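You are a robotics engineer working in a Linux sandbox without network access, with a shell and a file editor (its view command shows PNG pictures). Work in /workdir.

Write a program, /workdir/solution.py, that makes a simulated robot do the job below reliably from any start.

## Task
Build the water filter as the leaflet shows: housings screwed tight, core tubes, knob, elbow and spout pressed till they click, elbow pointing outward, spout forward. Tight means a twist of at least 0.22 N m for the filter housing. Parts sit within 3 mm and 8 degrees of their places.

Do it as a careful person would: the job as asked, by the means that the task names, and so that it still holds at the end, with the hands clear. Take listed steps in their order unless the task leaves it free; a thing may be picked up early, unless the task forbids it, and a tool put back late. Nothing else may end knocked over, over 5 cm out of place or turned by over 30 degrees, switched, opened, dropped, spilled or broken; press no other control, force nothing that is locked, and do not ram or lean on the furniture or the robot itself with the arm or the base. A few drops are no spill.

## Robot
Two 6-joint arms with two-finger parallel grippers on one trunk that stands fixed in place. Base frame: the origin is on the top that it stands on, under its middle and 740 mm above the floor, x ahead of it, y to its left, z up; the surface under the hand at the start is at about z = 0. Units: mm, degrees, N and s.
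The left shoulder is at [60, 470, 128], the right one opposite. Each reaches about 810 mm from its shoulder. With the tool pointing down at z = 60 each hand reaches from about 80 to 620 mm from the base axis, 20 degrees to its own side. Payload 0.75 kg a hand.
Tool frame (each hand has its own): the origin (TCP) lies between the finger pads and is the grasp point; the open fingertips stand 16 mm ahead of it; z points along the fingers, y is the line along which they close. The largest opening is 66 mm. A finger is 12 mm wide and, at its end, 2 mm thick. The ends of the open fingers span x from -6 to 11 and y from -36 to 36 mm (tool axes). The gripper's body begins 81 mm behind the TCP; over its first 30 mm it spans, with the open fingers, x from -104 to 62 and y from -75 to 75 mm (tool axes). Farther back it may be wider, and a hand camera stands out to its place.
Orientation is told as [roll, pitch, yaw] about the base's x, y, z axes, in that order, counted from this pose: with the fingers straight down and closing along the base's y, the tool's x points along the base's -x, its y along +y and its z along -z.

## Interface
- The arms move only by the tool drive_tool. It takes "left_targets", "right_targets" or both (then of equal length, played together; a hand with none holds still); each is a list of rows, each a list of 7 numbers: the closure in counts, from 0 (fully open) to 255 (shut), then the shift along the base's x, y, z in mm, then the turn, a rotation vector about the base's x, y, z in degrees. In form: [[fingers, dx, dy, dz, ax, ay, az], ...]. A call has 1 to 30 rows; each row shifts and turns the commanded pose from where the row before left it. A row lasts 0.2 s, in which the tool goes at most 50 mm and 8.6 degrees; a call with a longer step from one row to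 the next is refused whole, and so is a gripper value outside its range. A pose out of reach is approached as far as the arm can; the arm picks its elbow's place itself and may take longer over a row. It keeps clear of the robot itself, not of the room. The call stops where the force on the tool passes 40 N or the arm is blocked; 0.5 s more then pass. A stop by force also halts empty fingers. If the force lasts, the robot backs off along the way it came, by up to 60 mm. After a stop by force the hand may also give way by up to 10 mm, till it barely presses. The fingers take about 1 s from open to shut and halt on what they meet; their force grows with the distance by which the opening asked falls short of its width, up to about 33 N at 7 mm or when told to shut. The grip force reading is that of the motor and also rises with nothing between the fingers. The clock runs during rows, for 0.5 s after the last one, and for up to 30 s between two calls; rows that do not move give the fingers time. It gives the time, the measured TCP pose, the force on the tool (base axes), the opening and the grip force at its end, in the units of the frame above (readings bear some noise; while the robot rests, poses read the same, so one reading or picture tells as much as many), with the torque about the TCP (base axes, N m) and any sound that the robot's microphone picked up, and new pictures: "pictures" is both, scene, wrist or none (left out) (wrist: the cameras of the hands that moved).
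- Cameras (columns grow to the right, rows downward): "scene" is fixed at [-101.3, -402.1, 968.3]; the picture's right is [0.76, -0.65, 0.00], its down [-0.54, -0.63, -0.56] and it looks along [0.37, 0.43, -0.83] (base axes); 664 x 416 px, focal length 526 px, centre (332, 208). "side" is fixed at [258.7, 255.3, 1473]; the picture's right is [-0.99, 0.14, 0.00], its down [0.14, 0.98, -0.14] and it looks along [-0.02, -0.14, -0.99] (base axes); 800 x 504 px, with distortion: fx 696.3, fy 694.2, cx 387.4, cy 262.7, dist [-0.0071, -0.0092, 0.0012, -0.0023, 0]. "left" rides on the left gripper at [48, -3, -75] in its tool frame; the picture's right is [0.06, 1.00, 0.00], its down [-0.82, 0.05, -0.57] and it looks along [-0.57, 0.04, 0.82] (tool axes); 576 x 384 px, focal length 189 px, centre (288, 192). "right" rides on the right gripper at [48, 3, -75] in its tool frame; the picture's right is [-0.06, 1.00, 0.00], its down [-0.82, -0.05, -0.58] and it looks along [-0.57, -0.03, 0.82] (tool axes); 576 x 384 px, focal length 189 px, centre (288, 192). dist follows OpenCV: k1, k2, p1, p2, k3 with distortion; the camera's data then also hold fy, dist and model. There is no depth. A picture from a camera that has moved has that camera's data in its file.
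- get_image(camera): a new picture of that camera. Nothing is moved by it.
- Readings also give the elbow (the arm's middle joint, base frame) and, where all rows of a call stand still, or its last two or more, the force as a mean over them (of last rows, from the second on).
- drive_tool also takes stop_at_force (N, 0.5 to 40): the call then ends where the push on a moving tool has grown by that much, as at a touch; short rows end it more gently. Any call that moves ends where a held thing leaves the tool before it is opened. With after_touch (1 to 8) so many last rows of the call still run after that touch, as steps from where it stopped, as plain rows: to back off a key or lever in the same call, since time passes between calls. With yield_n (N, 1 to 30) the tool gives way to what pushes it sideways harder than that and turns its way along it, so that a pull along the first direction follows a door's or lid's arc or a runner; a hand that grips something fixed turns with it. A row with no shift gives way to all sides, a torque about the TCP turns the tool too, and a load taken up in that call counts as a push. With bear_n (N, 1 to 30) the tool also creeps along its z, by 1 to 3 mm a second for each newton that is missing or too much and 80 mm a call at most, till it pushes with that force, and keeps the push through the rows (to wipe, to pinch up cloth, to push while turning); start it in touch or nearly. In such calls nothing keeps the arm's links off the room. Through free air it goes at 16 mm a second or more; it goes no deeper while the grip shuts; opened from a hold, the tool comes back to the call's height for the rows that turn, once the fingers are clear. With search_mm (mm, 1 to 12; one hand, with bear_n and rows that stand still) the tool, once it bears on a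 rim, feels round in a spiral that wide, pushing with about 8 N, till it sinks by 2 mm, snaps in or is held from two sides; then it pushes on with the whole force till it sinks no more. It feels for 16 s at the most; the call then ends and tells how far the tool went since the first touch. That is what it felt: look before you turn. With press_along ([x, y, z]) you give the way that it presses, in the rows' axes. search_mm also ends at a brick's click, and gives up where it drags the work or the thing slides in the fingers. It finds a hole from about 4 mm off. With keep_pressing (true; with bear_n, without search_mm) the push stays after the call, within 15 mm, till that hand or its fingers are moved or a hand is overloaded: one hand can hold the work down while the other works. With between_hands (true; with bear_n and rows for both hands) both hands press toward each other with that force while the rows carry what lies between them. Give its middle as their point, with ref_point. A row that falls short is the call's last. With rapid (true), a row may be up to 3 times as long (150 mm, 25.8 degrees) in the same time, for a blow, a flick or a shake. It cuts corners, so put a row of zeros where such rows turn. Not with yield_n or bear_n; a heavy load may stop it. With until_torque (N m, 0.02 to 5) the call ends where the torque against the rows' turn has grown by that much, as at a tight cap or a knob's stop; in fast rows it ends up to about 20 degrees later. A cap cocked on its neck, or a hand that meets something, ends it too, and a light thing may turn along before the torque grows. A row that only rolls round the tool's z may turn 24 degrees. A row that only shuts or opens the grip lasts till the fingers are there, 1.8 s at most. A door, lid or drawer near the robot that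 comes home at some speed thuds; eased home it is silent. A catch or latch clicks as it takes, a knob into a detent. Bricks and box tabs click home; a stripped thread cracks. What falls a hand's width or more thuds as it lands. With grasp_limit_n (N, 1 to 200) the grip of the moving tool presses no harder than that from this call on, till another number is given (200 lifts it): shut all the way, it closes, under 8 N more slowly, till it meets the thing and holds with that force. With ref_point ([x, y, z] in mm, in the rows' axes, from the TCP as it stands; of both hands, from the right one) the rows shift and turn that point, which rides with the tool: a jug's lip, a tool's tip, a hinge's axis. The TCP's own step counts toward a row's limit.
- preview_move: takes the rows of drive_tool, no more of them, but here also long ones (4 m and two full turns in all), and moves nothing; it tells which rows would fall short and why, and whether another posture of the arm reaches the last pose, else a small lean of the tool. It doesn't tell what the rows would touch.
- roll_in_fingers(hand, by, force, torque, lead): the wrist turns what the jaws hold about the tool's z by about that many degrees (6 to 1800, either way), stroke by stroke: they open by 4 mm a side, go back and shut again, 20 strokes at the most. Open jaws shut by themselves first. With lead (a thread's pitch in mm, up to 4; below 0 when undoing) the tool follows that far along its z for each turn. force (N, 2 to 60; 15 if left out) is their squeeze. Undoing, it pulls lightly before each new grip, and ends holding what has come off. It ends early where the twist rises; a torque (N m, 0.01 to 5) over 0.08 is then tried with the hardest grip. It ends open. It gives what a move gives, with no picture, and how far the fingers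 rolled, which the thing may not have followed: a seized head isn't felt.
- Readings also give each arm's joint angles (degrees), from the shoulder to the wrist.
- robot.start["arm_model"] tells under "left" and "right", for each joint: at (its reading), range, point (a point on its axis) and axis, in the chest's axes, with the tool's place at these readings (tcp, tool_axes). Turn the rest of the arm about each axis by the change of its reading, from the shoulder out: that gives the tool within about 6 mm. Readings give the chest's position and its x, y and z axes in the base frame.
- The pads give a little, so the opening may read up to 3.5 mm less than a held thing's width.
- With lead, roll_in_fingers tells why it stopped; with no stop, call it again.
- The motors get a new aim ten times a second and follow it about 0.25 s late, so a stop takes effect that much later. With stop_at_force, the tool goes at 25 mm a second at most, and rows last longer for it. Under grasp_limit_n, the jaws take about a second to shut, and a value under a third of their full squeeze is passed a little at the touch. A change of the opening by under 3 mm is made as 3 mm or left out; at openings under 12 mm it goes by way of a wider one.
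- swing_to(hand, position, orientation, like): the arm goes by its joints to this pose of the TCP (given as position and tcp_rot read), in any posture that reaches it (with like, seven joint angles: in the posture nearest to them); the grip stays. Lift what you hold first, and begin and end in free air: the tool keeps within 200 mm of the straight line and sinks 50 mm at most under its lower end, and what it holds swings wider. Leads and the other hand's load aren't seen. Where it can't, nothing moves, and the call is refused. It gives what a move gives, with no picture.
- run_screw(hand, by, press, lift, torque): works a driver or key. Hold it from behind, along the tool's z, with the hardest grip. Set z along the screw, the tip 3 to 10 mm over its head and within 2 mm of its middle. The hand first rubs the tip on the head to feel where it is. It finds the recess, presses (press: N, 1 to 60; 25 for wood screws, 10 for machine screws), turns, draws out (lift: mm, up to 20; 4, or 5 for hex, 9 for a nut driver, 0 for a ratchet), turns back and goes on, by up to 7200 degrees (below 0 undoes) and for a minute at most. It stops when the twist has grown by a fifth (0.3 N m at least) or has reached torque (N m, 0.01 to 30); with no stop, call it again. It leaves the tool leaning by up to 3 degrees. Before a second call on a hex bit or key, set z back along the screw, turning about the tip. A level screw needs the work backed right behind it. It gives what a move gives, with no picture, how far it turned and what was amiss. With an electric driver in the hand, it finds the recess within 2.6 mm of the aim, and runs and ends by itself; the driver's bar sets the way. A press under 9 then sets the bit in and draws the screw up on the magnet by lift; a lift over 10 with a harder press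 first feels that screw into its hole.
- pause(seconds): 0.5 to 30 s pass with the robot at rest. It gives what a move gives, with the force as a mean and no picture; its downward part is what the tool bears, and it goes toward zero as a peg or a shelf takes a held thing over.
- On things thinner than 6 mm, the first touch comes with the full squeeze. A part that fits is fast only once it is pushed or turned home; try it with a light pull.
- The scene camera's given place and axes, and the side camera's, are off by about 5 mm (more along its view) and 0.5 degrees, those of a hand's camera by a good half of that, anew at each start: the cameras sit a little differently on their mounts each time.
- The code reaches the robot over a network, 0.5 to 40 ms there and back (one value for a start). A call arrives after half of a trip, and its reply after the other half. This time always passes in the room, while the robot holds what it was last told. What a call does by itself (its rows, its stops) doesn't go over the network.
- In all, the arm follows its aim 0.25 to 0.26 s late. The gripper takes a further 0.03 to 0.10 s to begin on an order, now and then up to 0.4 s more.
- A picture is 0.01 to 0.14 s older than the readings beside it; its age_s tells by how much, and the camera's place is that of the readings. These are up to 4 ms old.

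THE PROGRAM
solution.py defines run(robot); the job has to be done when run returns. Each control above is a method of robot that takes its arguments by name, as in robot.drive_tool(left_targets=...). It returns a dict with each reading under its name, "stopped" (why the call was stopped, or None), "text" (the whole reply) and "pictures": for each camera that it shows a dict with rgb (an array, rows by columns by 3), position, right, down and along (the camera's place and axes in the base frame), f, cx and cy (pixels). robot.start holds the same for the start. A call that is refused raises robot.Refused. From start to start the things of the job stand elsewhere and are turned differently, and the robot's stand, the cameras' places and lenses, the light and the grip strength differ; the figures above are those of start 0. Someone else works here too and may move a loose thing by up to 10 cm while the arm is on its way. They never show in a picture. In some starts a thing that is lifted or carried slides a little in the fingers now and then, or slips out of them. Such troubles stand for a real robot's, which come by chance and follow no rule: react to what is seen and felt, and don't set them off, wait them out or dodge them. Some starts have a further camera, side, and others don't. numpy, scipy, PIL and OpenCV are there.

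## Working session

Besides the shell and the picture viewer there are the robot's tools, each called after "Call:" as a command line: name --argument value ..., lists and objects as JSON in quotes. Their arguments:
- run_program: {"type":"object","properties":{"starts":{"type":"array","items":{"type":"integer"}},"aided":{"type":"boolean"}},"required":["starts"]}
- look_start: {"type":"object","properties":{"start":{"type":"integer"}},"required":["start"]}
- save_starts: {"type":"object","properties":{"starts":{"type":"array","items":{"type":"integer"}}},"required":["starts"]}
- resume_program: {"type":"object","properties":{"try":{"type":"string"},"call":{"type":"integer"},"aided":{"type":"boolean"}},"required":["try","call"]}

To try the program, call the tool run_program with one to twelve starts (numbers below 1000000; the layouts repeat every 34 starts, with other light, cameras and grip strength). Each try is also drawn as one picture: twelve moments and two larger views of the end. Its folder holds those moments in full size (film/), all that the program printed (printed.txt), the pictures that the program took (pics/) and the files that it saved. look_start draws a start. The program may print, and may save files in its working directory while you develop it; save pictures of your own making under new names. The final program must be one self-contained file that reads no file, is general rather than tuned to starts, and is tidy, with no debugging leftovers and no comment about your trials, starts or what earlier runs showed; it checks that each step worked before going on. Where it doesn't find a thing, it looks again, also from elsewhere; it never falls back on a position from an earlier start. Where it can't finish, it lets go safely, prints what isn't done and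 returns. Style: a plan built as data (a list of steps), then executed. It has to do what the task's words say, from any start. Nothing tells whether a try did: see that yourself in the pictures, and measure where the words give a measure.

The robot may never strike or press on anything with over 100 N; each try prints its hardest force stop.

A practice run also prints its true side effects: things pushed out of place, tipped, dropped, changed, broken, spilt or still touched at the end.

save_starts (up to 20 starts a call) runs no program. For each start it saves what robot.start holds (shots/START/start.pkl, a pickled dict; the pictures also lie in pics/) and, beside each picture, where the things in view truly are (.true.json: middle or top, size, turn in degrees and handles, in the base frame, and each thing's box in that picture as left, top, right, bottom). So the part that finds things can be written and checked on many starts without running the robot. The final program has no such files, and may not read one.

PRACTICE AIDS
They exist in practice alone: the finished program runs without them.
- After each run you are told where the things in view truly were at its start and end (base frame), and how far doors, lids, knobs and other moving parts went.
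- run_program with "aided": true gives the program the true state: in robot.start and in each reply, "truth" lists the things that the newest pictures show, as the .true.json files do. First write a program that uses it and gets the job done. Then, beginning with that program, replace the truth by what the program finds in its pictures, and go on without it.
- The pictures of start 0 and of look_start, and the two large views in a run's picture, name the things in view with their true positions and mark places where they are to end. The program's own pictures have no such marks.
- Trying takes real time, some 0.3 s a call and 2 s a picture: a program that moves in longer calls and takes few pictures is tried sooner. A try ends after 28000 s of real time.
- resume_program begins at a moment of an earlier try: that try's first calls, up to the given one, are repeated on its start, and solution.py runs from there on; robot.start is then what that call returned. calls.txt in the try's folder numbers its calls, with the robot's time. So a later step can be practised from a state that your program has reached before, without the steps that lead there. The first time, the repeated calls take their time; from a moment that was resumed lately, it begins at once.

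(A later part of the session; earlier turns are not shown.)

Call:
run_program --starts '[23,27,9,4,3,33,2,6,10,30,12,14]'

```text
start 23: the program ran to its end; ended at 1380 s after 745 calls; force stops 0; side effects: none; picture: runs/021_start23/film.png
truly, at the start (base frame, mm): filter base middle [142.0, 13.0, 29.0], turned 90.0 degrees; seal ring middle [154.0, 333.0, 19.0], turned -92.0 degrees; white cartridge middle [208.0, -244.0, 35.0], turned -32.0 degrees; top disc middle [265.0, 53.0, 8.0], turned 136.0 degrees; seal ring middle [249.0, 330.0, 19.0], turned -92.0 degrees; black cartridge middle [487.0, -109.0, 35.0], turned 8.0 degrees; top disc middle [341.0, 46.0, 8.0], turned -79.0 degrees; seal ring middle [344.0, 327.0, 19.0], turned -92.0 degrees; green cartridge middle [406.0, -151.0, 35.0], turned -156.0 degrees; top disc middle [457.0, -30.0, 8.0], turned -43.0 degrees; inlet strainer middle [238.0, -338.0, 9.0], turned -172.0 degrees; check valve middle [158.0, -342.0, 9.0], turned -90.0 degrees; core tube middle [136.0, 246.0, 62.0], turned -92.0 degrees; filter housing middle [491.0, -283.0, 28.0], turned 174.0 degrees; core tube middle [191.0, 245.0, 62.0], turned -92.0 degrees; filter housing middle [348.0, -341.0, 28.0], turned 132.0 degrees
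truly, at the end (base frame, mm): filter base middle [142.0, 13.0, 29.0], turned 90.0 degrees; seal ring middle [123.0, 98.0, 31.0], turned -159.0 degrees; white cartridge middle [124.0, -71.0, 79.0], turned -18.0 degrees; top disc middle [124.0, -72.0, 122.0], turned 104.0 degrees; seal ring middle [123.0, -72.0, 31.0], turned -106.0 degrees; black cartridge middle [124.0, 12.0, 79.0], turned 50.0 degrees; top disc middle [123.0, 12.0, 122.0], turned -87.0 degrees; seal ring middle [124.0, 13.0, 31.0], turned -167.0 degrees; green cartridge middle [124.0, 99.0, 79.0], turned -121.0 degrees; top disc middle [124.0, 99.0, 122.0], turned 1.0 degrees; inlet strainer middle [123.0, -130.0, 37.0], turned -131.0 degrees; check valve middle [124.0, 156.0, 37.0], turned -19.0 degrees; core tube middle [124.0, 13.0, 82.0], turned -90.0 degrees; filter housing middle [124.0, -72.0, 91.0], turned 38.0 degrees; core tube middle [124.0, 98.0, 82.0], turned -109.0 degrees; filter housing middle [124.0, 13.0, 91.0], turned 52.0 degrees
spout turn 5.8
calls 745 real 2245 cpu 91

start 27: the program ran to its end; ended at 1388 s after 734 calls; force stops 0; side effects: none; picture: runs/021_start27/film.png
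truly, at the start (base frame, mm): filter base middle [354.0, 26.0, 29.0], turned -90.0 degrees; seal ring middle [278.0, 332.0, 19.0], turned -90.0 degrees; white cartridge middle [562.0, -287.0, 35.0], turned -179.0 degrees; top disc middle [223.0, 449.0, 8.0], turned -44.0 degrees; seal ring middle [373.0, 332.0, 19.0], turned -90.0 degrees; black cartridge middle [132.0, -136.0, 35.0], turned -22.0 degrees; top disc middle [485.0, 143.0, 8.0], turned -15.0 degrees; seal ring middle [468.0, 332.0, 19.0], turned -90.0 degrees; green cartridge middle [503.0, -328.0, 35.0], turned -1.0 degrees; top disc middle [185.0, 21.0, 8.0], turned 164.0 degrees; inlet strainer middle [195.0, -35.0, 9.0], turned -123.0 degrees; check valve middle [389.0, -251.0, 9.0], turned -64.0 degrees; core tube middle [263.0, 245.0, 62.0], turned -90.0 degrees; filter housing middle [240.0, -374.0, 28.0], turned 135.0 degrees; core tube middle [318.0, 245.0, 62.0], turned -90.0 degrees; filter housing middle [432.0, -314.0, 58.0], turned -69.0 degrees
truly, at the end (base frame, mm): filter base middle [355.0, 27.0, 29.0], turned -90.0 degrees; seal ring middle [373.0, 113.0, 31.0], turned -137.0 degrees; white cartridge middle [373.0, 113.0, 79.0], turned 120.0 degrees; top disc middle [374.0, -57.0, 122.0], turned 104.0 degrees; seal ring middle [372.0, -58.0, 31.0], turned -1.0 degrees; black cartridge middle [373.0, 27.0, 79.0], turned 8.0 degrees; top disc middle [373.0, 28.0, 122.0], turned -47.0 degrees; seal ring middle [373.0, 27.0, 31.0], turned -75.0 degrees; green cartridge middle [374.0, -58.0, 79.0], turned -60.0 degrees; top disc middle [372.0, 113.0, 122.0], turned -168.0 degrees; inlet strainer middle [372.0, 170.0, 37.0], turned -125.0 degrees; check valve middle [373.0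, -116.0, 37.0], turned -24.0 degrees; core tube middle [373.0, 27.0, 82.0], turned -89.0 degrees; filter housing middle [373.0, -58.0, 91.0], turned -177.0 degrees; core tube middle [373.0, -58.0, 82.0], turned -92.0 degrees; filter housing middle [372.0, 112.0, 91.0], turned -77.0 degrees
TROUBLE 710 spout a pose was out of reach
spout turn 3.1
calls 734 real 2201 cpu 86

start 9: the program ran to its end; ended at 1305 s after 691 calls; force stops 0; side effects: none; picture: runs/021_start9/film.png
truly, at the start (base frame, mm): filter base middle [250.0, 48.0, 29.0], turned -92.0 degrees; seal ring middle [228.0, 382.0, 19.0], turned -90.0 degrees; white cartridge middle [374.0, -119.0, 35.0], turned -31.0 degrees; top disc middle [407.0, 208.0, 8.0], turned 13.0 degrees; seal ring middle [323.0, 382.0, 19.0], turned -90.0 degrees; black cartridge middle [75.0, -72.0, 35.0], turned 133.0 degrees; top disc middle [367.0, 97.0, 8.0], turned -100.0 degrees; seal ring middle [418.0, 382.0, 19.0], turned -90.0 degrees; green cartridge middle [337.0, -199.0, 35.0], turned -87.0 degrees; top disc middle [387.0, 2.0, 8.0], turned -167.0 degrees; inlet strainer middle [124.0, 4.0, 9.0], turned -19.0 degrees; check valve middle [422.0, 60.0, 9.0], turned 0.0 degrees; core tube middle [213.0, 295.0, 62.0], turned -90.0 degrees; filter housing middle [107.0, -314.0, 28.0], turned -167.0 degrees; core tube middle [268.0, 295.0, 62.0], turned -90.0 degrees; filter housing middle [251.0, -291.0, 28.0], turned -115.0 degrees
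truly, at the end (base frame, mm): filter base middle [250.0, 48.0, 29.0], turned -92.0 degrees; seal ring middle [266.0, -38.0, 31.0], turned -63.0 degrees; white cartridge middle [272.0, 131.0, 79.0], turned -32.0 degrees; top disc middle [268.0, 47.0, 122.0], turned -20.0 degrees; seal ring middle [269.0, 48.0, 31.0], turned -152.0 degrees; black cartridge middle [268.0, 46.0, 79.0], turned 160.0 degrees; top disc middle [271.0, 132.0, 122.0], turned -117.0 degrees; seal ring middle [271.0, 132.0, 31.0], turned -150.0 degrees; green cartridge middle [266.0, -37.0, 79.0], turned -75.0 degrees; top disc middle [265.0, -37.0, 122.0], turned -169.0 degrees; inlet strainer middle [274.0, 190.0, 37.0], turned 24.0 degrees; check valve middle [263.0, -95.0, 37.0], turned 6.0 degrees; core tube middle [265.0, -38.0, 82.0], turned -107.0 degrees; filter housing middle [265.0, -38.0, 91.0], turned 93.0 degrees; core tube middle [268.0, 47.0, 82.0], turned -107.0 degrees; filter housing middle [272.0, 132.0, 91.0], turned -130.0 degrees
spout turn 0.5
calls 691 real 2203 cpu 87

start 4: the program ran to its end; ended at 1350 s after 704 calls; force stops 0; side effects: none; picture: runs/021_start4/film.png
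truly, at the start (base frame, mm): filter base middle [253.0, 17.0, 29.0], turned -98.0 degrees; seal ring middle [228.0, 332.0, 19.0], turned -90.0 degrees; white cartridge middle [384.0, -119.0, 35.0], turned 75.0 degrees; top disc middle [508.0, 287.0, 8.0], turned 82.0 degrees; seal ring middle [323.0, 332.0, 19.0], turned -90.0 degrees; black cartridge middle [410.0, -206.0, 35.0], turned 30.0 degrees; top disc middle [407.0, 61.0, 8.0], turned 162.0 degrees; seal ring middle [418.0, 332.0, 19.0], turned -90.0 degrees; green cartridge middle [49.0, -147.0, 35.0], turned 77.0 degrees; top disc middle [306.0, -200.0, 8.0], turned 156.0 degrees; inlet strainer middle [87.0, -25.0, 9.0], turned -72.0 degrees; check valve middle [142.0, -206.0, 9.0], turned 116.0 degrees; core tube middle [213.0, 245.0, 62.0], turned -90.0 degrees; filter housing middle [123.0, -286.0, 28.0], turned 103.0 degrees; core tube middle [268.0, 245.0, 62.0], turned -90.0 degrees; filter housing middle [509.0, -298.0, 28.0], turned 88.0 degrees
truly, at the end (base frame, mm): filter base middle [253.0, 16.0, 29.0], turned -98.0 degrees; seal ring middle [259.0, -70.0, 31.0], turned -52.0 degrees; white cartridge middle [282.0, 98.0, 79.0], turned 68.0 degrees; top disc middle [271.0, 13.0, 122.0], turned 180.0 degrees; seal ring middle [271.0, 15.0, 31.0], turned -143.0 degrees; black cartridge middle [271.0, 13.0, 79.0], turned 52.0 degrees; top disc middle [282.0, 99.0, 122.0], turned 154.0 degrees; seal ring middle [282.0, 98.0, 31.0], turned -157.0 degrees; green cartridge middle [260.0, -70.0, 79.0], turned 53.0 degrees; top disc middle [260.0, -70.0, 122.0], turned 179.0 degrees; inlet strainer middle [291.0, 156.0, 37.0], turned 87.0 degrees; check valve middle [252.0, -128.0, 37.0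], turned 103.0 degrees; core tube middle [260.0, -70.0, 82.0], turned -98.0 degrees; filter housing middle [271.0, 14.0, 91.0], turned 137.0 degrees; core tube middle [271.0, 14.0, 82.0], turned -125.0 degrees; filter housing middle [260.0, -70.0, 91.0], turned 44.0 degrees
spout turn -14.3
The spout is on, but it is not seen to point the right way.
calls 704 real 2243 cpu 88

start 3: the program ran to its end; ended at 1839 s after 829 calls; force stops 0; side effects: none; picture: runs/021_start3/film.png
truly, at the start (base frame, mm): filter base middle [299.0, 13.0, 29.0], turned -90.0 degrees; seal ring middle [278.0, 332.0, 19.0], turned -90.0 degrees; white cartridge middle [182.0, -358.0, 35.0], turned 137.0 degrees; top disc middle [122.0, 348.0, 8.0], turned -21.0 degrees; seal ring middle [373.0, 332.0, 19.0], turned -90.0 degrees; black cartridge middle [184.0, -90.0, 35.0], turned 109.0 degrees; top disc middle [433.0, 105.0, 8.0], turned -44.0 degrees; seal ring middle [468.0, 332.0, 19.0], turned -90.0 degrees; green cartridge middle [127.0, 0.0, 35.0], turned 146.0 degrees; top disc middle [435.0, -129.0, 8.0], turned 180.0 degrees; inlet strainer middle [543.0, -245.0, 9.0], turned 57.0 degrees; check valve middle [503.0, 150.0, 9.0], turned -79.0 degrees; core tube middle [263.0, 245.0, 62.0], turned -90.0 degrees; filter housing middle [175.0, -281.0, 28.0], turned 178.0 degrees; core tube middle [318.0, 245.0, 62.0], turned -90.0 degrees; filter housing middle [299.0, -275.0, 28.0], turned -87.0 degrees
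truly, at the end (base frame, mm): filter base middle [300.0, 16.0, 29.0], turned -90.0 degrees; seal ring middle [319.0, 15.0, 31.0], turned -152.0 degrees; white cartridge middle [318.0, 101.0, 79.0], turned -28.0 degrees; top disc middle [154.0, 440.0, 8.0], turned -22.0 degrees; seal ring middle [318.0, 101.0, 31.0], turned -148.0 degrees; black cartridge middle [318.0, 16.0, 79.0], turned 124.0 degrees; top disc middle [318.0, 101.0, 122.0], turned -59.0 degrees; seal ring middle [319.0, -69.0, 31.0], turned -131.0 degrees; green cartridge middle [319.0, -68.0, 79.0], turned 131.0 degrees; top disc middle [318.0, 16.0, 122.0], turned -164.0 degrees; inlet strainer middle [317.0, 159.0, 37.0], turned 48.0 degrees; check valve middle [319.0, -127.0, 37.0], turned -93.0 degrees; core tube middle [318.0, 16.0, 82.0], turned -73.0 degrees; filter housing middle [318.0, 101.0, 91.0], turned -93.0 degrees; core tube middle [319.0, -69.0, 82.0], turned -90.0 degrees; filter housing middle [318.0, 16.0, 91.0], turned 98.0 degrees
TROUBLE 267 mineral top disc no disc is to be seen
TROUBLE 282 mineral top disc no disc is to be seen
TROUBLE 297 mineral top disc no disc is to be seen
TROUBLE 312 mineral top disc no disc is to be seen
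TROUBLE 327 mineral top disc no disc is to be seen
TROUBLE 342 mineral top disc no disc is to be seen
TROUBLE 357 mineral top disc no disc is to be seen
NOT DONE mineral top disc no disc is to be seen
TROUBLE 452 carbon housing stopped in row 7 (right hand): the held thing left the tool; the comma
TROUBLE 771 spout stopped in row 5 (right hand): the held thing left the tool; the comma
TROUBLE 780 spout a pose was out of reach
spout turn 4.7
calls 829 real 2660 cpu 127

start 33: the program ran to its end; ended at 1692 s after 802 calls; force stops 1, the hardest at 40 N; side effects: none; picture: runs/021_start33/film.png
truly, at the start (base frame, mm): filter base middle [306.0, -22.0, 29.0], turned -89.0 degrees; seal ring middle [262.0, 309.0, 19.0], turned -90.0 degrees; white cartridge middle [178.0, 87.0, 35.0], turned 23.0 degrees; top disc middle [187.0, 448.0, 8.0], turned 99.0 degrees; seal ring middle [357.0, 309.0, 19.0], turned -90.0 degrees; black cartridge middle [488.0, -212.0, 35.0], turned -161.0 degrees; top disc middle [376.0, 469.0, 8.0], turned -108.0 degrees; seal ring middle [452.0, 309.0, 19.0], turned -90.0 degrees; green cartridge middle [159.0, -173.0, 35.0], turned -54.0 degrees; top disc middle [425.0, -88.0, 8.0], turned -126.0 degrees; inlet strainer middle [420.0, -34.0, 9.0], turned -74.0 degrees; check valve middle [504.0, 12.0, 9.0], turned -157.0 degrees; core tube middle [248.0, 222.0, 62.0], turned -90.0 degrees; filter housing middle [338.0, -320.0, 28.0], turned 25.0 degrees; core tube middle [303.0, 222.0, 62.0], turned -90.0 degrees; filter housing middle [130.0, -324.0, 28.0], turned 134.0 degrees
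truly, at the end (base frame, mm): filter base middle [301.0, -26.0, 29.0], turned -87.0 degrees; white cartridge middle [316.0, 61.0, 79.0], turned 41.0 degrees; top disc middle [323.0, -110.0, 122.0], turned -110.0 degrees; seal ring middle [320.0, -25.0, 31.0], turned -58.0 degrees; black cartridge middle [319.0, -25.0, 79.0], turned -131.0 degrees; top disc middle [315.0, 61.0, 122.0], turned -165.0 degrees; seal ring middle [323.0, -110.0, 31.0], turned -117.0 degrees; green cartridge middle [324.0, -109.0, 79.0], turned -68.0 degrees; top disc middle [319.0, -25.0, 122.0], turned 28.0 degrees; check valve middle [327.0, -167.0, 37.0], turned -170.0 degrees; filter housing middle [319.0, -25.0, 91.0], turned -31.0 degrees; filter housing middle [315.0, 60.0, 91.0], turned -141.0 degrees; filter housing middle [323.0, -110.0, 91.0], turned -36.0 degrees; inlet elbow middle [312.0, 126.0, 62.0], turned -87.0 degrees; spout middle [309.0, -169.0, 109.0], turned -85.0 degrees; flow knob middle [256.0, 115.0, 38.0], turned -62.0 degrees
TROUBLE 640 knob the knob does not go on straight
TROUBLE 646 knob stopped in row 2 (right hand): the force on the tool passed its limit 
TROUBLE 693 spout no spout is to be seen
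TROUBLE 723 spout no spout is to be seen
spout turn 2.0
calls 802 real 2584 cpu 160

start 2: the program ran to its end; ended at 1389 s after 711 calls; force stops 0; side effects: none; picture: runs/021_start2/film.png
truly, at the start (base frame, mm): filter base middle [308.0, 10.0, 29.0], turned -90.0 degrees; seal ring middle [278.0, 332.0, 19.0], turned -90.0 degrees; white cartridge middle [108.0, -163.0, 35.0], turned -164.0 degrees; top disc middle [586.0, 259.0, 8.0], turned -104.0 degrees; seal ring middle [373.0, 332.0, 19.0], turned -90.0 degrees; black cartridge middle [438.0, -363.0, 35.0], turned 57.0 degrees; top disc middle [416.0, 71.0, 8.0], turned -17.0 degrees; seal ring middle [468.0, 332.0, 19.0], turned -90.0 degrees; green cartridge middle [486.0, -274.0, 35.0], turned 163.0 degrees; top disc middle [185.0, -13.0, 8.0], turned 28.0 degrees; inlet strainer middle [364.0, -385.0, 9.0], turned -155.0 degrees; check valve middle [224.0, -185.0, 9.0], turned 159.0 degrees; core tube middle [263.0, 245.0, 62.0], turned -90.0 degrees; filter housing middle [178.0, -348.0, 28.0], turned 132.0 degrees; core tube middle [318.0, 245.0, 62.0], turned -90.0 degrees; filter housing middle [349.0, -264.0, 28.0], turned 98.0 degrees
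truly, at the end (base frame, mm): filter base middle [310.0, 10.0, 29.0], turned -90.0 degrees; seal ring middle [328.0, 95.0, 31.0], turned -150.0 degrees; white cartridge middle [328.0, 96.0, 79.0], turned -133.0 degrees; top disc middle [328.0, -75.0, 122.0], turned -94.0 degrees; seal ring middle [328.0, -76.0, 31.0], turned -132.0 degrees; black cartridge middle [327.0, 10.0, 79.0], turned 103.0 degrees; top disc middle [328.0, 10.0, 122.0], turned 73.0 degrees; seal ring middle [329.0, 9.0, 31.0], turned -118.0 degrees; green cartridge middle [328.0, -75.0, 79.0], turned -167.0 degrees; top disc middle [328.0, 96.0, 122.0], turned 44.0 degrees; inlet strainer middle [328.0, 153.0, 37.0], turned -140.0 degrees; check valve middle [329.0, -133.0, 37.0], turned 179.0 degrees; core tube middle [328.0, 10.0, 82.0], turned -106.0 degrees; filter housing middle [328.0, 95.0, 91.0], turned -145.0 degrees; core tube middle [329.0, -75.0, 82.0], turned -90.0 degrees; filter housing middle [329.0, -75.0, 91.0], turned 24.0 degrees
spout turn 20.2
The spout is on, but it is not seen to point the right way.
calls 711 real 2342 cpu 81

start 6: the program ran to its end; ended at 1445 s after 754 calls; force stops 0; side effects: none; picture: runs/021_start6/film.png
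truly, at the start (base frame, mm): filter base middle [236.0, -53.0, 29.0], turned 2.0 degrees; seal ring middle [243.0, 334.0, 19.0], turned -98.0 degrees; white cartridge middle [301.0, -172.0, 35.0], turned 84.0 degrees; top disc middle [270.0, 116.0, 8.0], turned 55.0 degrees; seal ring middle [337.0, 321.0, 19.0], turned -98.0 degrees; black cartridge middle [462.0, -108.0, 35.0], turned -110.0 degrees; top disc middle [419.0, 137.0, 8.0], turned -82.0 degrees; seal ring middle [432.0, 308.0, 19.0], turned -98.0 degrees; green cartridge middle [379.0, -266.0, 35.0], turned -138.0 degrees; top disc middle [379.0, 64.0, 8.0], turned -23.0 degrees; inlet strainer middle [213.0, 111.0, 9.0], turned 54.0 degrees; check valve middle [449.0, -332.0, 9.0], turned -163.0 degrees; core tube middle [217.0, 250.0, 62.0], turned -98.0 degrees; filter housing middle [177.0, -258.0, 28.0], turned -158.0 degrees; core tube middle [271.0, 242.0, 62.0], turned -98.0 degrees; filter housing middle [333.0, -352.0, 28.0], turned 176.0 degrees
truly, at the end (base frame, mm): filter base middle [236.0, -54.0, 29.0], turned 2.0 degrees; seal ring middle [150.0, -40.0, 31.0], turned -163.0 degrees; white cartridge middle [151.0, -38.0, 79.0], turned 117.0 degrees; top disc middle [150.0, -39.0, 122.0], turned 163.0 degrees; seal ring middle [235.0, -36.0, 31.0], turned -103.0 degrees; black cartridge middle [235.0, -36.0, 79.0], turned -93.0 degrees; top disc middle [235.0, -36.0, 122.0], turned -109.0 degrees; seal ring middle [319.0, -33.0, 31.0], turned 106.0 degrees; green cartridge middle [320.0, -33.0, 79.0], turned -104.0 degrees; top disc middle [320.0, -33.0, 122.0], turned -35.0 degrees; inlet strainer middle [92.0, -42.0, 37.0], turned 119.0 degrees; check valve middle [377.0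, -32.0, 37.0], turned -16.0 degrees; filter housing middle [235.0, -36.0, 91.0], turned 27.0 degrees; filter housing middle [150.0, -39.0, 91.0], turned 57.0 degrees; filter housing middle [320.0, -33.0, 91.0], turned 37.0 degrees; inlet elbow middle [84.0, -41.0, 62.0], turned 2.0 degrees
TROUBLE 142 mineral core tube the tube does not go on straight
The check valve does not show clearly in its place, but it is nowhere else.
spout turn -10.6
The spout is on, but it is not seen to point the right way.
calls 754 real 2473 cpu 94

start 10: the program ran to its end; ended at 1301 s after 667 calls; force stops 0; side effects: none; picture: runs/021_start10/film.png
truly, at the start (base frame, mm): filter base middle [239.0, 105.0, 29.0], turned -80.0 degrees; seal ring middle [278.0, 432.0, 19.0], turned -90.0 degrees; white cartridge middle [328.0, -126.0, 35.0], turned 14.0 degrees; top disc middle [510.0, 524.0, 8.0], turned -51.0 degrees; seal ring middle [373.0, 432.0, 19.0], turned -90.0 degrees; black cartridge middle [418.0, 155.0, 35.0], turned 179.0 degrees; top disc middle [476.0, -32.0, 8.0], turned -50.0 degrees; seal ring middle [468.0, 432.0, 19.0], turned -90.0 degrees; green cartridge middle [463.0, 82.0, 35.0], turned 124.0 degrees; top disc middle [384.0, -9.0, 8.0], turned -86.0 degrees; inlet strainer middle [457.0, 233.0, 9.0], turned 54.0 degrees; check valve middle [503.0, 233.0, 9.0], turned -119.0 degrees; core tube middle [263.0, 345.0, 62.0], turned -90.0 degrees; filter housing middle [120.0, -181.0, 28.0], turned -152.0 degrees; core tube middle [318.0, 345.0, 62.0], turned -90.0 degrees; filter housing middle [370.0, -229.0, 28.0], turned -138.0 degrees
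truly, at the end (base frame, mm): filter base middle [238.0, 106.0, 29.0], turned -80.0 degrees; seal ring middle [271.0, 27.0, 31.0], turned -155.0 degrees; white cartridge middle [242.0, 192.0, 79.0], turned 25.0 degrees; top disc middle [241.0, 193.0, 122.0], turned -115.0 degrees; seal ring middle [256.0, 110.0, 31.0], turned -151.0 degrees; black cartridge middle [256.0, 109.0, 79.0], turned 160.0 degrees; top disc middle [271.0, 25.0, 122.0], turned -24.0 degrees; seal ring middle [242.0, 192.0, 31.0], turned -142.0 degrees; green cartridge middle [271.0, 25.0, 79.0], turned 101.0 degrees; top disc middle [256.0, 109.0, 122.0], turned -89.0 degrees; inlet strainer middle [231.0, 250.0, 37.0], turned 10.0 degrees; check valve middle [281.0, -32.0, 37.0], turned -18.0 degrees; core tube middle [256.0, 109.0, 82.0], turned -125.0 degrees; filter housing middle [241.0, 193.0, 91.0], turned -138.0 degrees; core tube middle [241.0, 193.0, 82.0], turned -108.0 degrees; filter housing middle [256.0, 109.0, 91.0], turned -124.0 degrees
TROUBLE 620 spout stopped in row 6 (left hand): the held thing left the tool; the comman
spout turn -1.0
calls 667 real 2185 cpu 93

start 30: the program ran to its end; ended at 1314 s after 690 calls; force stops 0; side effects: none; picture: runs/021_start30/film.png
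truly, at the start (base frame, mm): filter base middle [256.0, 26.0, 29.0], turned 89.0 degrees; seal ring middle [267.0, 341.0, 19.0], turned -82.0 degrees; white cartridge middle [403.0, -77.0, 35.0], turned 49.0 degrees; top disc middle [446.0, 102.0, 8.0], turned 83.0 degrees; seal ring middle [361.0, 355.0, 19.0], turned -82.0 degrees; black cartridge middle [232.0, -385.0, 35.0], turned -88.0 degrees; top disc middle [410.0, -179.0, 8.0], turned 178.0 degrees; seal ring middle [455.0, 368.0, 19.0], turned -82.0 degrees; green cartridge middle [88.0, -100.0, 35.0], turned 76.0 degrees; top disc middle [384.0, 75.0, 8.0], turned 90.0 degrees; inlet strainer middle [462.0, 170.0, 9.0], turned 19.0 degrees; check valve middle [322.0, -367.0, 9.0], turned -19.0 degrees; core tube middle [264.0, 253.0, 62.0], turned -82.0 degrees; filter housing middle [304.0, -211.0, 28.0], turned -119.0 degrees; core tube middle [319.0, 261.0, 62.0], turned -82.0 degrees; filter housing middle [363.0, -308.0, 58.0], turned -90.0 degrees
truly, at the end (base frame, mm): filter base middle [255.0, 26.0, 29.0], turned 89.0 degrees; seal ring middle [236.0, -59.0, 31.0], turned -61.0 degrees; white cartridge middle [236.0, -60.0, 79.0], turned 78.0 degrees; top disc middle [237.0, 25.0, 122.0], turned 72.0 degrees; seal ring middle [237.0, 26.0, 31.0], turned -150.0 degrees; black cartridge middle [238.0, 26.0, 79.0], turned 47.0 degrees; top disc middle [236.0, -60.0, 122.0], turned -153.0 degrees; seal ring middle [238.0, 111.0, 31.0], turned -152.0 degrees; green cartridge middle [238.0, 112.0, 79.0], turned 105.0 degrees; top disc middle [239.0, 111.0, 122.0], turned 74.0 degrees; inlet strainer middle [235.0, -117.0, 37.0], turned -166.0 degrees; check valve middle [240.0, 169.0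, 37.0], turned 71.0 degrees; core tube middle [236.0, -59.0, 82.0], turned -106.0 degrees; filter housing middle [239.0, 111.0, 91.0], turned -114.0 degrees; core tube middle [239.0, 111.0, 82.0], turned -105.0 degrees; filter housing middle [236.0, -59.0, 91.0], turned -54.0 degrees
spout turn 2.6
calls 690 real 2097 cpu 81

start 12: the program ran to its end; ended at 1343 s after 669 calls; force stops 0; side effects: none; picture: runs/021_start12/film.png
truly, at the start (base frame, mm): filter base middle [267.0, 76.0, 29.0], turned -92.0 degrees; seal ring middle [228.0, 382.0, 19.0], turned -90.0 degrees; white cartridge middle [342.0, -280.0, 35.0], turned -40.0 degrees; top disc middle [438.0, 180.0, 8.0], turned -83.0 degrees; seal ring middle [323.0, 382.0, 19.0], turned -90.0 degrees; black cartridge middle [315.0, -167.0, 35.0], turned -52.0 degrees; top disc middle [132.0, 183.0, 8.0], turned 31.0 degrees; seal ring middle [418.0, 382.0, 19.0], turned -90.0 degrees; green cartridge middle [100.0, -2.0, 35.0], turned -179.0 degrees; top disc middle [385.0, -93.0, 8.0], turned 39.0 degrees; inlet strainer middle [430.0, -151.0, 9.0], turned -137.0 degrees; check valve middle [279.0, -269.0, 9.0], turned 8.0 degrees; core tube middle [213.0, 295.0, 62.0], turned -90.0 degrees; filter housing middle [130.0, -153.0, 28.0], turned 162.0 degrees; core tube middle [268.0, 295.0, 62.0], turned -90.0 degrees; filter housing middle [168.0, -263.0, 28.0], turned -48.0 degrees
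truly, at the end (base frame, mm): filter base middle [268.0, 76.0, 29.0], turned -92.0 degrees; seal ring middle [283.0, -10.0, 31.0], turned -76.0 degrees; white cartridge middle [290.0, 160.0, 79.0], turned 167.0 degrees; top disc middle [286.0, 75.0, 122.0], turned -101.0 degrees; seal ring middle [289.0, 161.0, 31.0], turned -137.0 degrees; black cartridge middle [286.0, 75.0, 79.0], turned -40.0 degrees; top disc middle [289.0, 160.0, 122.0], turned 43.0 degrees; seal ring middle [285.0, 75.0, 31.0], turned -152.0 degrees; green cartridge middle [282.0, -11.0, 79.0], turned 58.0 degrees; top disc middle [282.0, -10.0, 122.0], turned 170.0 degrees; inlet strainer middle [291.0, 218.0, 37.0], turned -85.0 degrees; check valve middle [279.0, -68.0, 37.0], turned 42.0 degrees; core tube middle [282.0, -10.0, 82.0], turned -114.0 degrees; filter housing middle [289.0, 160.0, 91.0], turned -100.0 degrees; core tube middle [286.0, 75.0, 82.0], turned -118.0 degrees; filter housing middle [282.0, -10.0, 91.0], turned 51.0 degrees
spout turn 3.4
calls 669 real 2145 cpu 90

start 14: the program ran to its end; ended at 1404 s after 705 calls; force stops 0; side effects: none; picture: runs/021_start14/film.png
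truly, at the start (base frame, mm): filter base middle [325.0, -19.0, 29.0], turned -87.0 degrees; seal ring middle [282.0, 355.0, 19.0], turned -92.0 degrees; white cartridge middle [468.0, -168.0, 35.0], turned 139.0 degrees; top disc middle [151.0, 22.0, 8.0], turned 122.0 degrees; seal ring middle [376.0, 352.0, 19.0], turned -92.0 degrees; black cartridge middle [146.0, -51.0, 35.0], turned 91.0 degrees; top disc middle [175.0, 176.0, 8.0], turned 138.0 degrees; seal ring middle [471.0, 349.0, 19.0], turned -92.0 degrees; green cartridge middle [555.0, -359.0, 35.0], turned -82.0 degrees; top disc middle [442.0, -31.0, 8.0], turned -128.0 degrees; inlet strainer middle [408.0, -390.0, 9.0], turned 90.0 degrees; check valve middle [179.0, -233.0, 9.0], turned -100.0 degrees; core tube middle [264.0, 268.0, 62.0], turned -92.0 degrees; filter housing middle [98.0, -229.0, 28.0], turned 116.0 degrees; core tube middle [319.0, 267.0, 62.0], turned -92.0 degrees; filter housing middle [319.0, -265.0, 28.0], turned -18.0 degrees
truly, at the end (base frame, mm): filter base middle [325.0, -20.0, 29.0], turned -87.0 degrees; seal ring middle [339.0, 66.0, 31.0], turned -148.0 degrees; white cartridge middle [338.0, 65.0, 79.0], turned -172.0 degrees; top disc middle [338.0, 66.0, 122.0], turned 139.0 degrees; seal ring middle [343.0, -20.0, 31.0], turned -11.0 degrees; black cartridge middle [343.0, -20.0, 79.0], turned 79.0 degrees; top disc middle [343.0, -20.0, 122.0], turned 158.0 degrees; seal ring middle [348.0, -104.0, 31.0], turned 123.0 degrees; green cartridge middle [348.0, -103.0, 79.0], turned -48.0 degrees; top disc middle [348.0, -105.0, 122.0], turned -107.0 degrees; inlet strainer middle [336.0, 124.0, 37.0], turned 98.0 degrees; check valve middle [351.0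, -163.0, 37.0], turned -84.0 degrees; filter housing middle [348.0, -104.0, 91.0], turned 26.0 degrees; core tube middle [348.0, -104.0, 82.0], turned -132.0 degrees; filter housing middle [343.0, -20.0, 91.0], turned 40.0 degrees; filter housing middle [338.0, 65.0, 91.0], turned -84.0 degrees
spout turn -1.2
calls 705 real 2369 cpu 93
```

```bash
cd /workdir; for s in 4 2 6; do echo "== $s"; awk '/STEP spout/,0' runs/021_start$s/trace.txt | grep -v -E "settle|sink|resync|route" | cut -c1-190; done
```

```text
== 4
[647] STEP spout
[648] choose spout left 17.89 55 90 18 [476.46 375.83  20.74] [  0.99   0.01  -0.13 228.81 473.24  20.74]
[649] confirm spout 0.72 [ 0.51 -0.52 -0.94 -0.09  0.46 -0.21] [0.72 0.72] 
[650] confirm spout 0.71 [ 0.37  0.15  0.1  -0.02  0.48 -0.07] [0.71 0.71] 
[651] gripped 8.70 33.20 [ 1.39 -0.13  1.47  0.21 -0.3   0.  ]
[652] held spout 8.70  0.47 [ 0.27 -0.83 -0.21 -0.    0.34  0.14] 0.48 [ 0.26 -0.77 -0.15 -0.    0.37  0.11]
[653] held spout 8.70  0.56 [-0.   -0.24 -0.08 -0.   -0.12 -0.37] 0.56 [-0.01 -0.23 -0.11 -0.   -0.14 -0.4 ]
[659] stood [-0.33 -2.09 -2.44 -0.14 -0.04  0.25]
[661] opened [-0.17 -1.69 -0.19]
[662] confirm spout 0.85 [ 6.18  3.42 -0.77 -0.04  0.39 -1.13] [0.85 0.37] 
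[662] choose spout left 13.80 70 60 18 [234.62 475.51  20.74] [  0.   0.   1. 135. 150.   0.]
[663] confirm spout 0.66 [-0.65 -0.16 -1.06 -0.   -0.06  0.2 ] [0.66 0.66] 
[664] confirm spout 0.68 [-0.25 -0.14 -1.13 -0.   -0.19 -0.48] [0.68 0.68] 
[665] gripped 8.70 32.40 [ 0.15  1.99 -0.28  0.27  0.01 -0.88]
[666] held spout 8.70  0.43 [-0.25  0.43  1.18  0.39 -0.06 -0.68] 0.46 [-0.99 -0.7   8.57 -0.11  5.78  0.2 ]
[667] held spout 8.70 SLID 0.46 [-0.02 -0.48 -0.64 -0.24  0.06  0.41] 0.61 [-0.34 -0.65 -2.28 -0.39  0.56  0.67]
[671] stood [ 0.2  -1.06  0.14 -0.03 -0.62  0.53]
[673] opened [ 0.1 -0.1  0.1]
[674] confirm spout 0.60 [-6.82 -1.27  0.16  0.19  0.06  0.  ] [0.6  0.56] 
[675] see_turn 0.41 0.32 4.46 [ 0.86 -3.13 -0.02]
[675] choose spout right 2.27 11 30 21 [128.74 147.91   0.  ] None
[678] confirm spout 0.54 [ 9.48  3.74 -0.39 -0.03  0.14  0.  ] [0.54 0.24] 
[680] see_turn 0.48 0.34 13.32 [-3.94 -0.95 -0.05]
[680] choose spout right 2.19 11 30 21 [138.22 151.65   0.  ] None
[683] confirm spout 0.64 [-0.53 -1.04  0.24 -0.05  0.15 -0.  ] [0.64 0.64] 
[684] confirm spout 0.66 [ 0.74  1.27  0.11 -0.05  0.18  0.  ] [0.66 0.64] 
[688] gripped 33.70 33.10 [ 0.36  0.44  0.42 -0.74 -0.32 -0.6 ]
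[689] held spout 33.70  0.63 [ 0.42 -0.18 -0.28  0.27 -0.43 -0.16] 0.64 [ 0.43 -0.18 -0.4   0.27 -0.74 -0.16]
[690] held spout 33.70  0.65 [ 0.62 -0.08 -0.57  0.06 -0.04 -0.03] 0.71 [ 1.04 -0.12 -1.94  0.24  1.91 -0.15]
[690] base 170 241 [ 0.97  0.44  1.83  0.35 -1.08 -0.23]
[696] enter spout [ 0.14  0.48 51.02  0.09  0.29 -0.16]
[697] pressed 6 [-0.29 -0.11 48.76 -0.14  0.09 -0.07] [-0.1, 2.2, 12.3] 
[698] pressed 6 [-0.29 -0.1  48.66 -0.14  0.09 -0.07] [0.5, 3.5, 15.7] 
[699] TOLD heard: snap
[699] pressed 10 [-0.13  0.37 47.3  -0.14 -0.37  0.02] [0.6, 6.2, 17.0] heard: snap
[701] opened [ 0.29 -0.11 -0.01]
[702] base 243 274 [-0.98 -0.42  1.42 -0.06 -0.42  0.18]
[702] FITTED spout 0.72 [-0.01  0.11 -0.59 -0.39  0.28  0.69] [0.72 0.6 ]
[703] see_turn 0.45 0.39 -14.33 [1.25 3.61 0.03]
== 2
[673] STEP spout
[674] choose spout left 14.80 70 60 18 [179.88 179.31  19.46] [  0.   0.   1. 180. 165.   0.]
[675] confirm spout 0.63 [ 0.53 -0.11 -0.2   0.09 -0.01 -0.47] [0.63 0.63] 
[676] confirm spout 0.63 [ 0.57  0.35  0.22  0.09 -0.03 -0.1 ] [0.63 0.63] 
[677] gripped 8.80 26.90 [-0.89 -0.31  0.14 -0.02  0.04 -0.52]
[678] held spout 8.80  0.66 [-0.34  0.06 -0.18  0.04  0.45 -0.07] 0.66 [-0.43  0.07 -0.21  0.05  0.69 -0.08]
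[679] held spout 8.80  0.55 [-0.05 -0.21 -0.4  -0.14  0.01  0.25] 0.55 [-0.05 -0.21 -0.46 -0.15  0.02  0.26]
[683] stood [-0.44 -0.93  0.19 -0.28 -0.38  0.42]
[685] opened [-0.3  0.1 -0.1]
[686] confirm spout 0.49 [-8.16 -3.92 -0.58  0.03  0.01 -0.  ] [0.49 0.44 0.4 ] 
[687] see_turn 0.36 0.24 -4.99 [ 0.18 -1.01 -0.03]
[687] choose spout right 2.19 11 30 21 [171.28 159.99   0.  ] None
[689] confirm spout 0.50 [ 5.63  0.07 -0.53  0.13  0.01  0.  ] [0.5  0.47 0.35] 
[690] confirm spout 0.56 [ 2.53  4.75 -1.14  0.04  0.09  0.  ] [0.56 0.54] 
[692] gripped 34.00 26.70 [-1.14 -0.21 -0.12 -0.33  0.4   0.37]
[693] held spout 34.00  0.58 [ 0.4  -0.24 -0.43 -0.3  -0.39  0.18] 0.61 [ 0.53 -0.19 -0.72 -0.32 -0.59  0.18]
[695] held spout 34.00  0.58 [ 0.86 -0.03  0.21  0.1   0.01 -0.06] 0.65 [ 1.    0.03  0.14 -0.33  4.25  0.19]
[695] base 163 238 [ 1.85 -0.17  1.75  0.42 -1.03 -0.06]
[705] enter spout [-0.35  0.24 49.64 -0.38 -0.26  0.61]
[706] TOLD heard: snap
[706] pressed 6 [-0.41  0.32 48.05 -0.2  -0.45  0.58] [7.9, 8.4, 21.2] heard: snap
[708] opened [0. 0. 0.]
[709] base 247 271 [-0.72  0.16  1.84  0.04 -0.63  0.1 ]
[709] FITTED spout 0.62 [ 0.5   0.74  0.49  0.53 -0.46 -4.99] [0.57 0.62]
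[710] see_turn 0.68 0.39 20.19 [-0.17 -6.55  0.03]
== 6
[697] STEP spout
[698] choose spout left 21.22 55 90 18 [535.77 424.95  18.73] [  0.97  -0.21  -0.12 423.65 455.78  18.73]
[700] confirm spout 0.72 [-0.51  1.24  1.6  -0.11  0.   -0.36] [0.72 0.58] 
[701] confirm spout 0.64 [-0.18  0.35  1.9  -0.58 -0.22  0.32] [0.64 0.64] 
[702] gripped 8.60 28.30 [ 0.55 -1.29  0.58 -0.68 -0.24  0.17]
[703] held spout 8.60  0.45 [ 0.34  0.25 -1.47  0.    0.37 -0.18] 0.54 [ 0.29  0.01 -2.17  0.    1.11 -0.27]
[704] held spout 8.60  0.60 [-0.03 -0.94  0.19 -0.   -0.48  0.35] 0.48 [-1.37 -0.74  6.9  -0.   -0.19  0.76]
[709] stood [-0.03  0.65  1.72 -0.19 -0.04  0.19]
[711] opened [0.08 0.51 0.18]
[712] confirm spout 0.82 [ 0.8  -0.98  2.86  0.01  0.31  0.16] [0.82 0.82] 
[712] choose spout left 17.15 70 60 18 [424.5  455.3   18.73] [  0.   0.   1. 465. 105.   0.]
[713] confirm spout 0.74 [-0.61  0.24  2.33 -0.01  0.1  -0.21] [0.74 0.74] 
[714] confirm spout 0.70 [-0.07 -0.2   2.31  0.03  0.06 -0.5 ] [0.7 0.6] 
[715] gripped 8.60 27.90 [-0.92  0.28 -1.31  0.16  0.44 -0.41]
[716] held spout 8.60  0.52 [ 0.15 -0.59  1.31 -0.15  0.17  0.26] 0.51 [ 0.12 -0.63  1.75 -0.18  0.28  0.31]
[718] held spout 8.60  0.55 [ 0.02  0.05  0.17 -0.02  0.27  0.03] 0.55 [-0.2   0.11 -0.08  0.05  0.71 -0.09]
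[722] stood [ 1.02 -0.25  2.34 -0.86  0.13 -0.03]
[724] opened [0.19 0.11 0.2 ]
[725] confirm spout 0.67 [-1.42 -2.31 -0.51 -0.17 -0.25 -0.  ] [0.67 0.65] 
[726] see_turn 0.45 0.34 16.33 [ 0.67  6.9  -0.05]
[727] see_turn 0.46 0.35 5.08 [1.31 3.47 0.06]
[727] choose spout left 5.54 11 30 22 [464.27 102.84   0.  ] None
[728] confirm spout 0.57 [ 2.77  5.51  0.86 -0.16  0.14 -0.  ] [0.57 0.23] 
[729] see_turn 0.58 0.46 -0.09 [-0.59 -0.94  0.02]
[729] choose spout left 5.54 11 30 22 [467.04 108.35   0.  ] None
[730] confirm spout 0.64 [-0.01 -0.07  0.67 -0.03 -0.03 -0.  ] [0.64 0.64] 
[731] confirm spout 0.70 [-0.11  1.47  2.58 -0.12 -0.18 -0.  ] [0.7  0.69] 
[734] gripped 34.10 27.60 [-0.21  0.24  0.53 -0.44  0.04 -0.95]
[735] held spout 34.10  0.65 [-1.47  0.08 -0.36  0.06  0.76 -0.03] 0.60 [-0.86  0.19 -1.18  0.    1.82 -0.  ]
[736] held spout 34.10  0.75 [ 0.39 -0.16 -0.36 -0.27  0.5   0.16] 0.63 [ 0.28 -0.09  0.21  0.13 -1.89 -0.07]
[736] base 227 281 [ 2.51 -1.04  1.73 -0.89 -0.62  0.34]
[745] enter spout [ 0.08 -0.21 51.84 -0.04  0.02 -0.14]
[746] pressed 6 [-0.39 -0.28 48.34  0.17 -0.26 -0.11] [10.4, -14.0, 16.0] 
[747] pressed 6 [-0.39 -0.14 48.31  0.26 -0.3  -0.11] [4.6, -6.0, 15.0] 
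[748] TOLD heard: snap
[748] pressed 10 [ 0.03  0.13 46.36  0.23 -0.58 -0.13] [11.2, -17.5, 18.5] heard: snap
[750] opened [ 0.18  0.3  -0.12]
[751] base 183 220 [-0.86 -0.87  1.03 -1.02 -0.73 -0.08]
[751] FITTED spout 0.74 [-0.26 -0.96 -1.29 -0.42  0.53 -1.32] [0.74 0.71]
[753] see_turn 0.58 0.47 -10.65 [-5.18 -0.19 -0.15]
```

```bash
cd /workdir && cat t65.py; python t65.py 021 2>&1 | cut -c1-220
```

```text
"""final spout turn (refitted) by last grasp"""
exec(open('lab.py').read());import re
for d in sorted(sum((glob.glob(f'runs/{r}*') for r in sys.argv[1:]),[])):
    run=os.path.basename(d);L=open(d+'/trace.txt').read().split('\n');pr=open(d+'/printed.txt').read()
    if 'spout turn' not in pr: continue
    ch=[l for l in L if 'choose spout' in l][-1];n=int(ch[1:ch.index(']')]);S=[s for s in snaps(run) if s['tag']=='turn']
    out=[]
    for grp in ([s for s in S if s['n']<=n][-1:],[s for s in S if s['n']>n][-1:]):
        for s in grp:
            j,arm,v=restore(run,s);p=j.parts[s['part']];sc,T=max(j.bends([v],p.kind,p.T,j.things([p])),key=lambda o:o[0])
            out.append((round(float(sc),2),round(float(wrap(heading(T[:3,0])-heading(p.T[:3,0]))),1),round(angle(apply(T,(20,0,115))-v.eye,-EZ))))
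    old=[l.split()[4] for l in L if 'see_turn' in l and int(l[1:l.index(']')])<=n][-1:]
    cf=[re.sub(r' +',' ',l[l.index('spout')+6:l.index(']',8)])[:22] for l in L if 'confirm spout' in l and int(l[1:l.index(']')])>n]
    gr=[re.sub(r' +',' ',l.split('gripped')[1])[:32] for l in L if '] gripped' in l][-1]
    print(run,' '.join(ch.split()[3:8]),old,out,cf[-1:],gr,'rub' if any('rubbed' in l and int(l[1:l.index(']')])>n for l in L) else '')
021_start10 right 3.20 11 30 19 ['19.19'] [(0.7, 19.2, 11), (0.64, -1.0, 22)] ['0.73 [-0.12 -0.18 -0.0']  33.60 29.90 [-0.37 -0.29 0.15 0 
021_start12 right 2.95 11 30 19 ['-1.94'] [(0.54, -1.9, 12), (0.66, 3.4, 9)] ['0.75 [ 0.93 -0.3 -0.69']  33.80 23.70 [-0.11 -0.23 1.31 - 
021_start14 right 2.76 11 30 19 ['1.33'] [(0.56, 1.3, 13), (0.58, -1.2, 9)] ['0.66 [-0.52 0.72 0.58 ']  33.70 29.90 [ 0.45 0.1 -0.81 -0 
021_start2 right 2.19 11 30 21 ['-4.99'] [(0.36, -5.0, 9), (0.68, 20.2, 8)] ['0.56 [ 2.53 4.75 -1.14']  34.00 26.70 [-1.14 -0.21 -0.12  
021_start23 left 2.10 11 30 20 ['3.60'] [(0.6, 3.6, 10), (0.49, 5.8, 11)] ['0.50 [-0.62 -1.56 0.03']  34.00 32.90 [-0.88 0.81 -0.91 0 
021_start27 right 2.35 11 30 21 ['-0.86'] [(0.59, -0.9, 10), (0.57, 3.1, 9)] ['0.75 [-0.33 -0.65 1.06']  33.60 32.70 [-0.27 -0.32 0.54 - 
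021_start3 right 2.18 11 30 19 ['-9.88'] [(0.5, -9.9, 8), (0.71, 4.7, 7)] ['0.73 [ 0.39 -0.14 0.37']  33.60 32.90 [ 0.37 -1.17 -0.61  
021_start30 left 2.11 11 30 21 ['0.53'] [(0.64, 0.5, 22), (0.58, 2.6, 10)] ['0.73 [ 0.79 -0.84 0.2 ']  33.60 33.10 [-1. -0.92 -1.07 0. 
021_start33 right 2.66 11 30 19 ['-2.51'] [(0.64, -6.3, 33), (0.77, 2.0, 8)] ['0.71 [-1. 0.25 1.67 0.']  33.70 23.20 [-0.25 -1.23 -1.23  
021_start4 right 2.19 11 30 21 ['13.32'] [(0.48, 13.3, 8), (0.45, -14.3, 11)] ['0.66 [ 0.74 1.27 0.11 ']  33.70 33.10 [ 0.36 0.44 0.42 -0 
021_start6 left 5.54 11 30 22 ['-0.09'] [(0.58, -0.1, 24), (0.58, -10.6, 32)] ['0.70 [-0.11 1.47 2.58 ']  34.10 27.60 [-0.21 0.24 0.53 -0 
021_start9 right 3.68 11 30 20 ['1.90'] [(0.63, 1.9, 12), (0.68, 0.5, 10)] ['0.71 [ 1.4 0.4 -0.6 0.']  34.00 32.90 [ 0.5 1.56 1.48 0.0 
```

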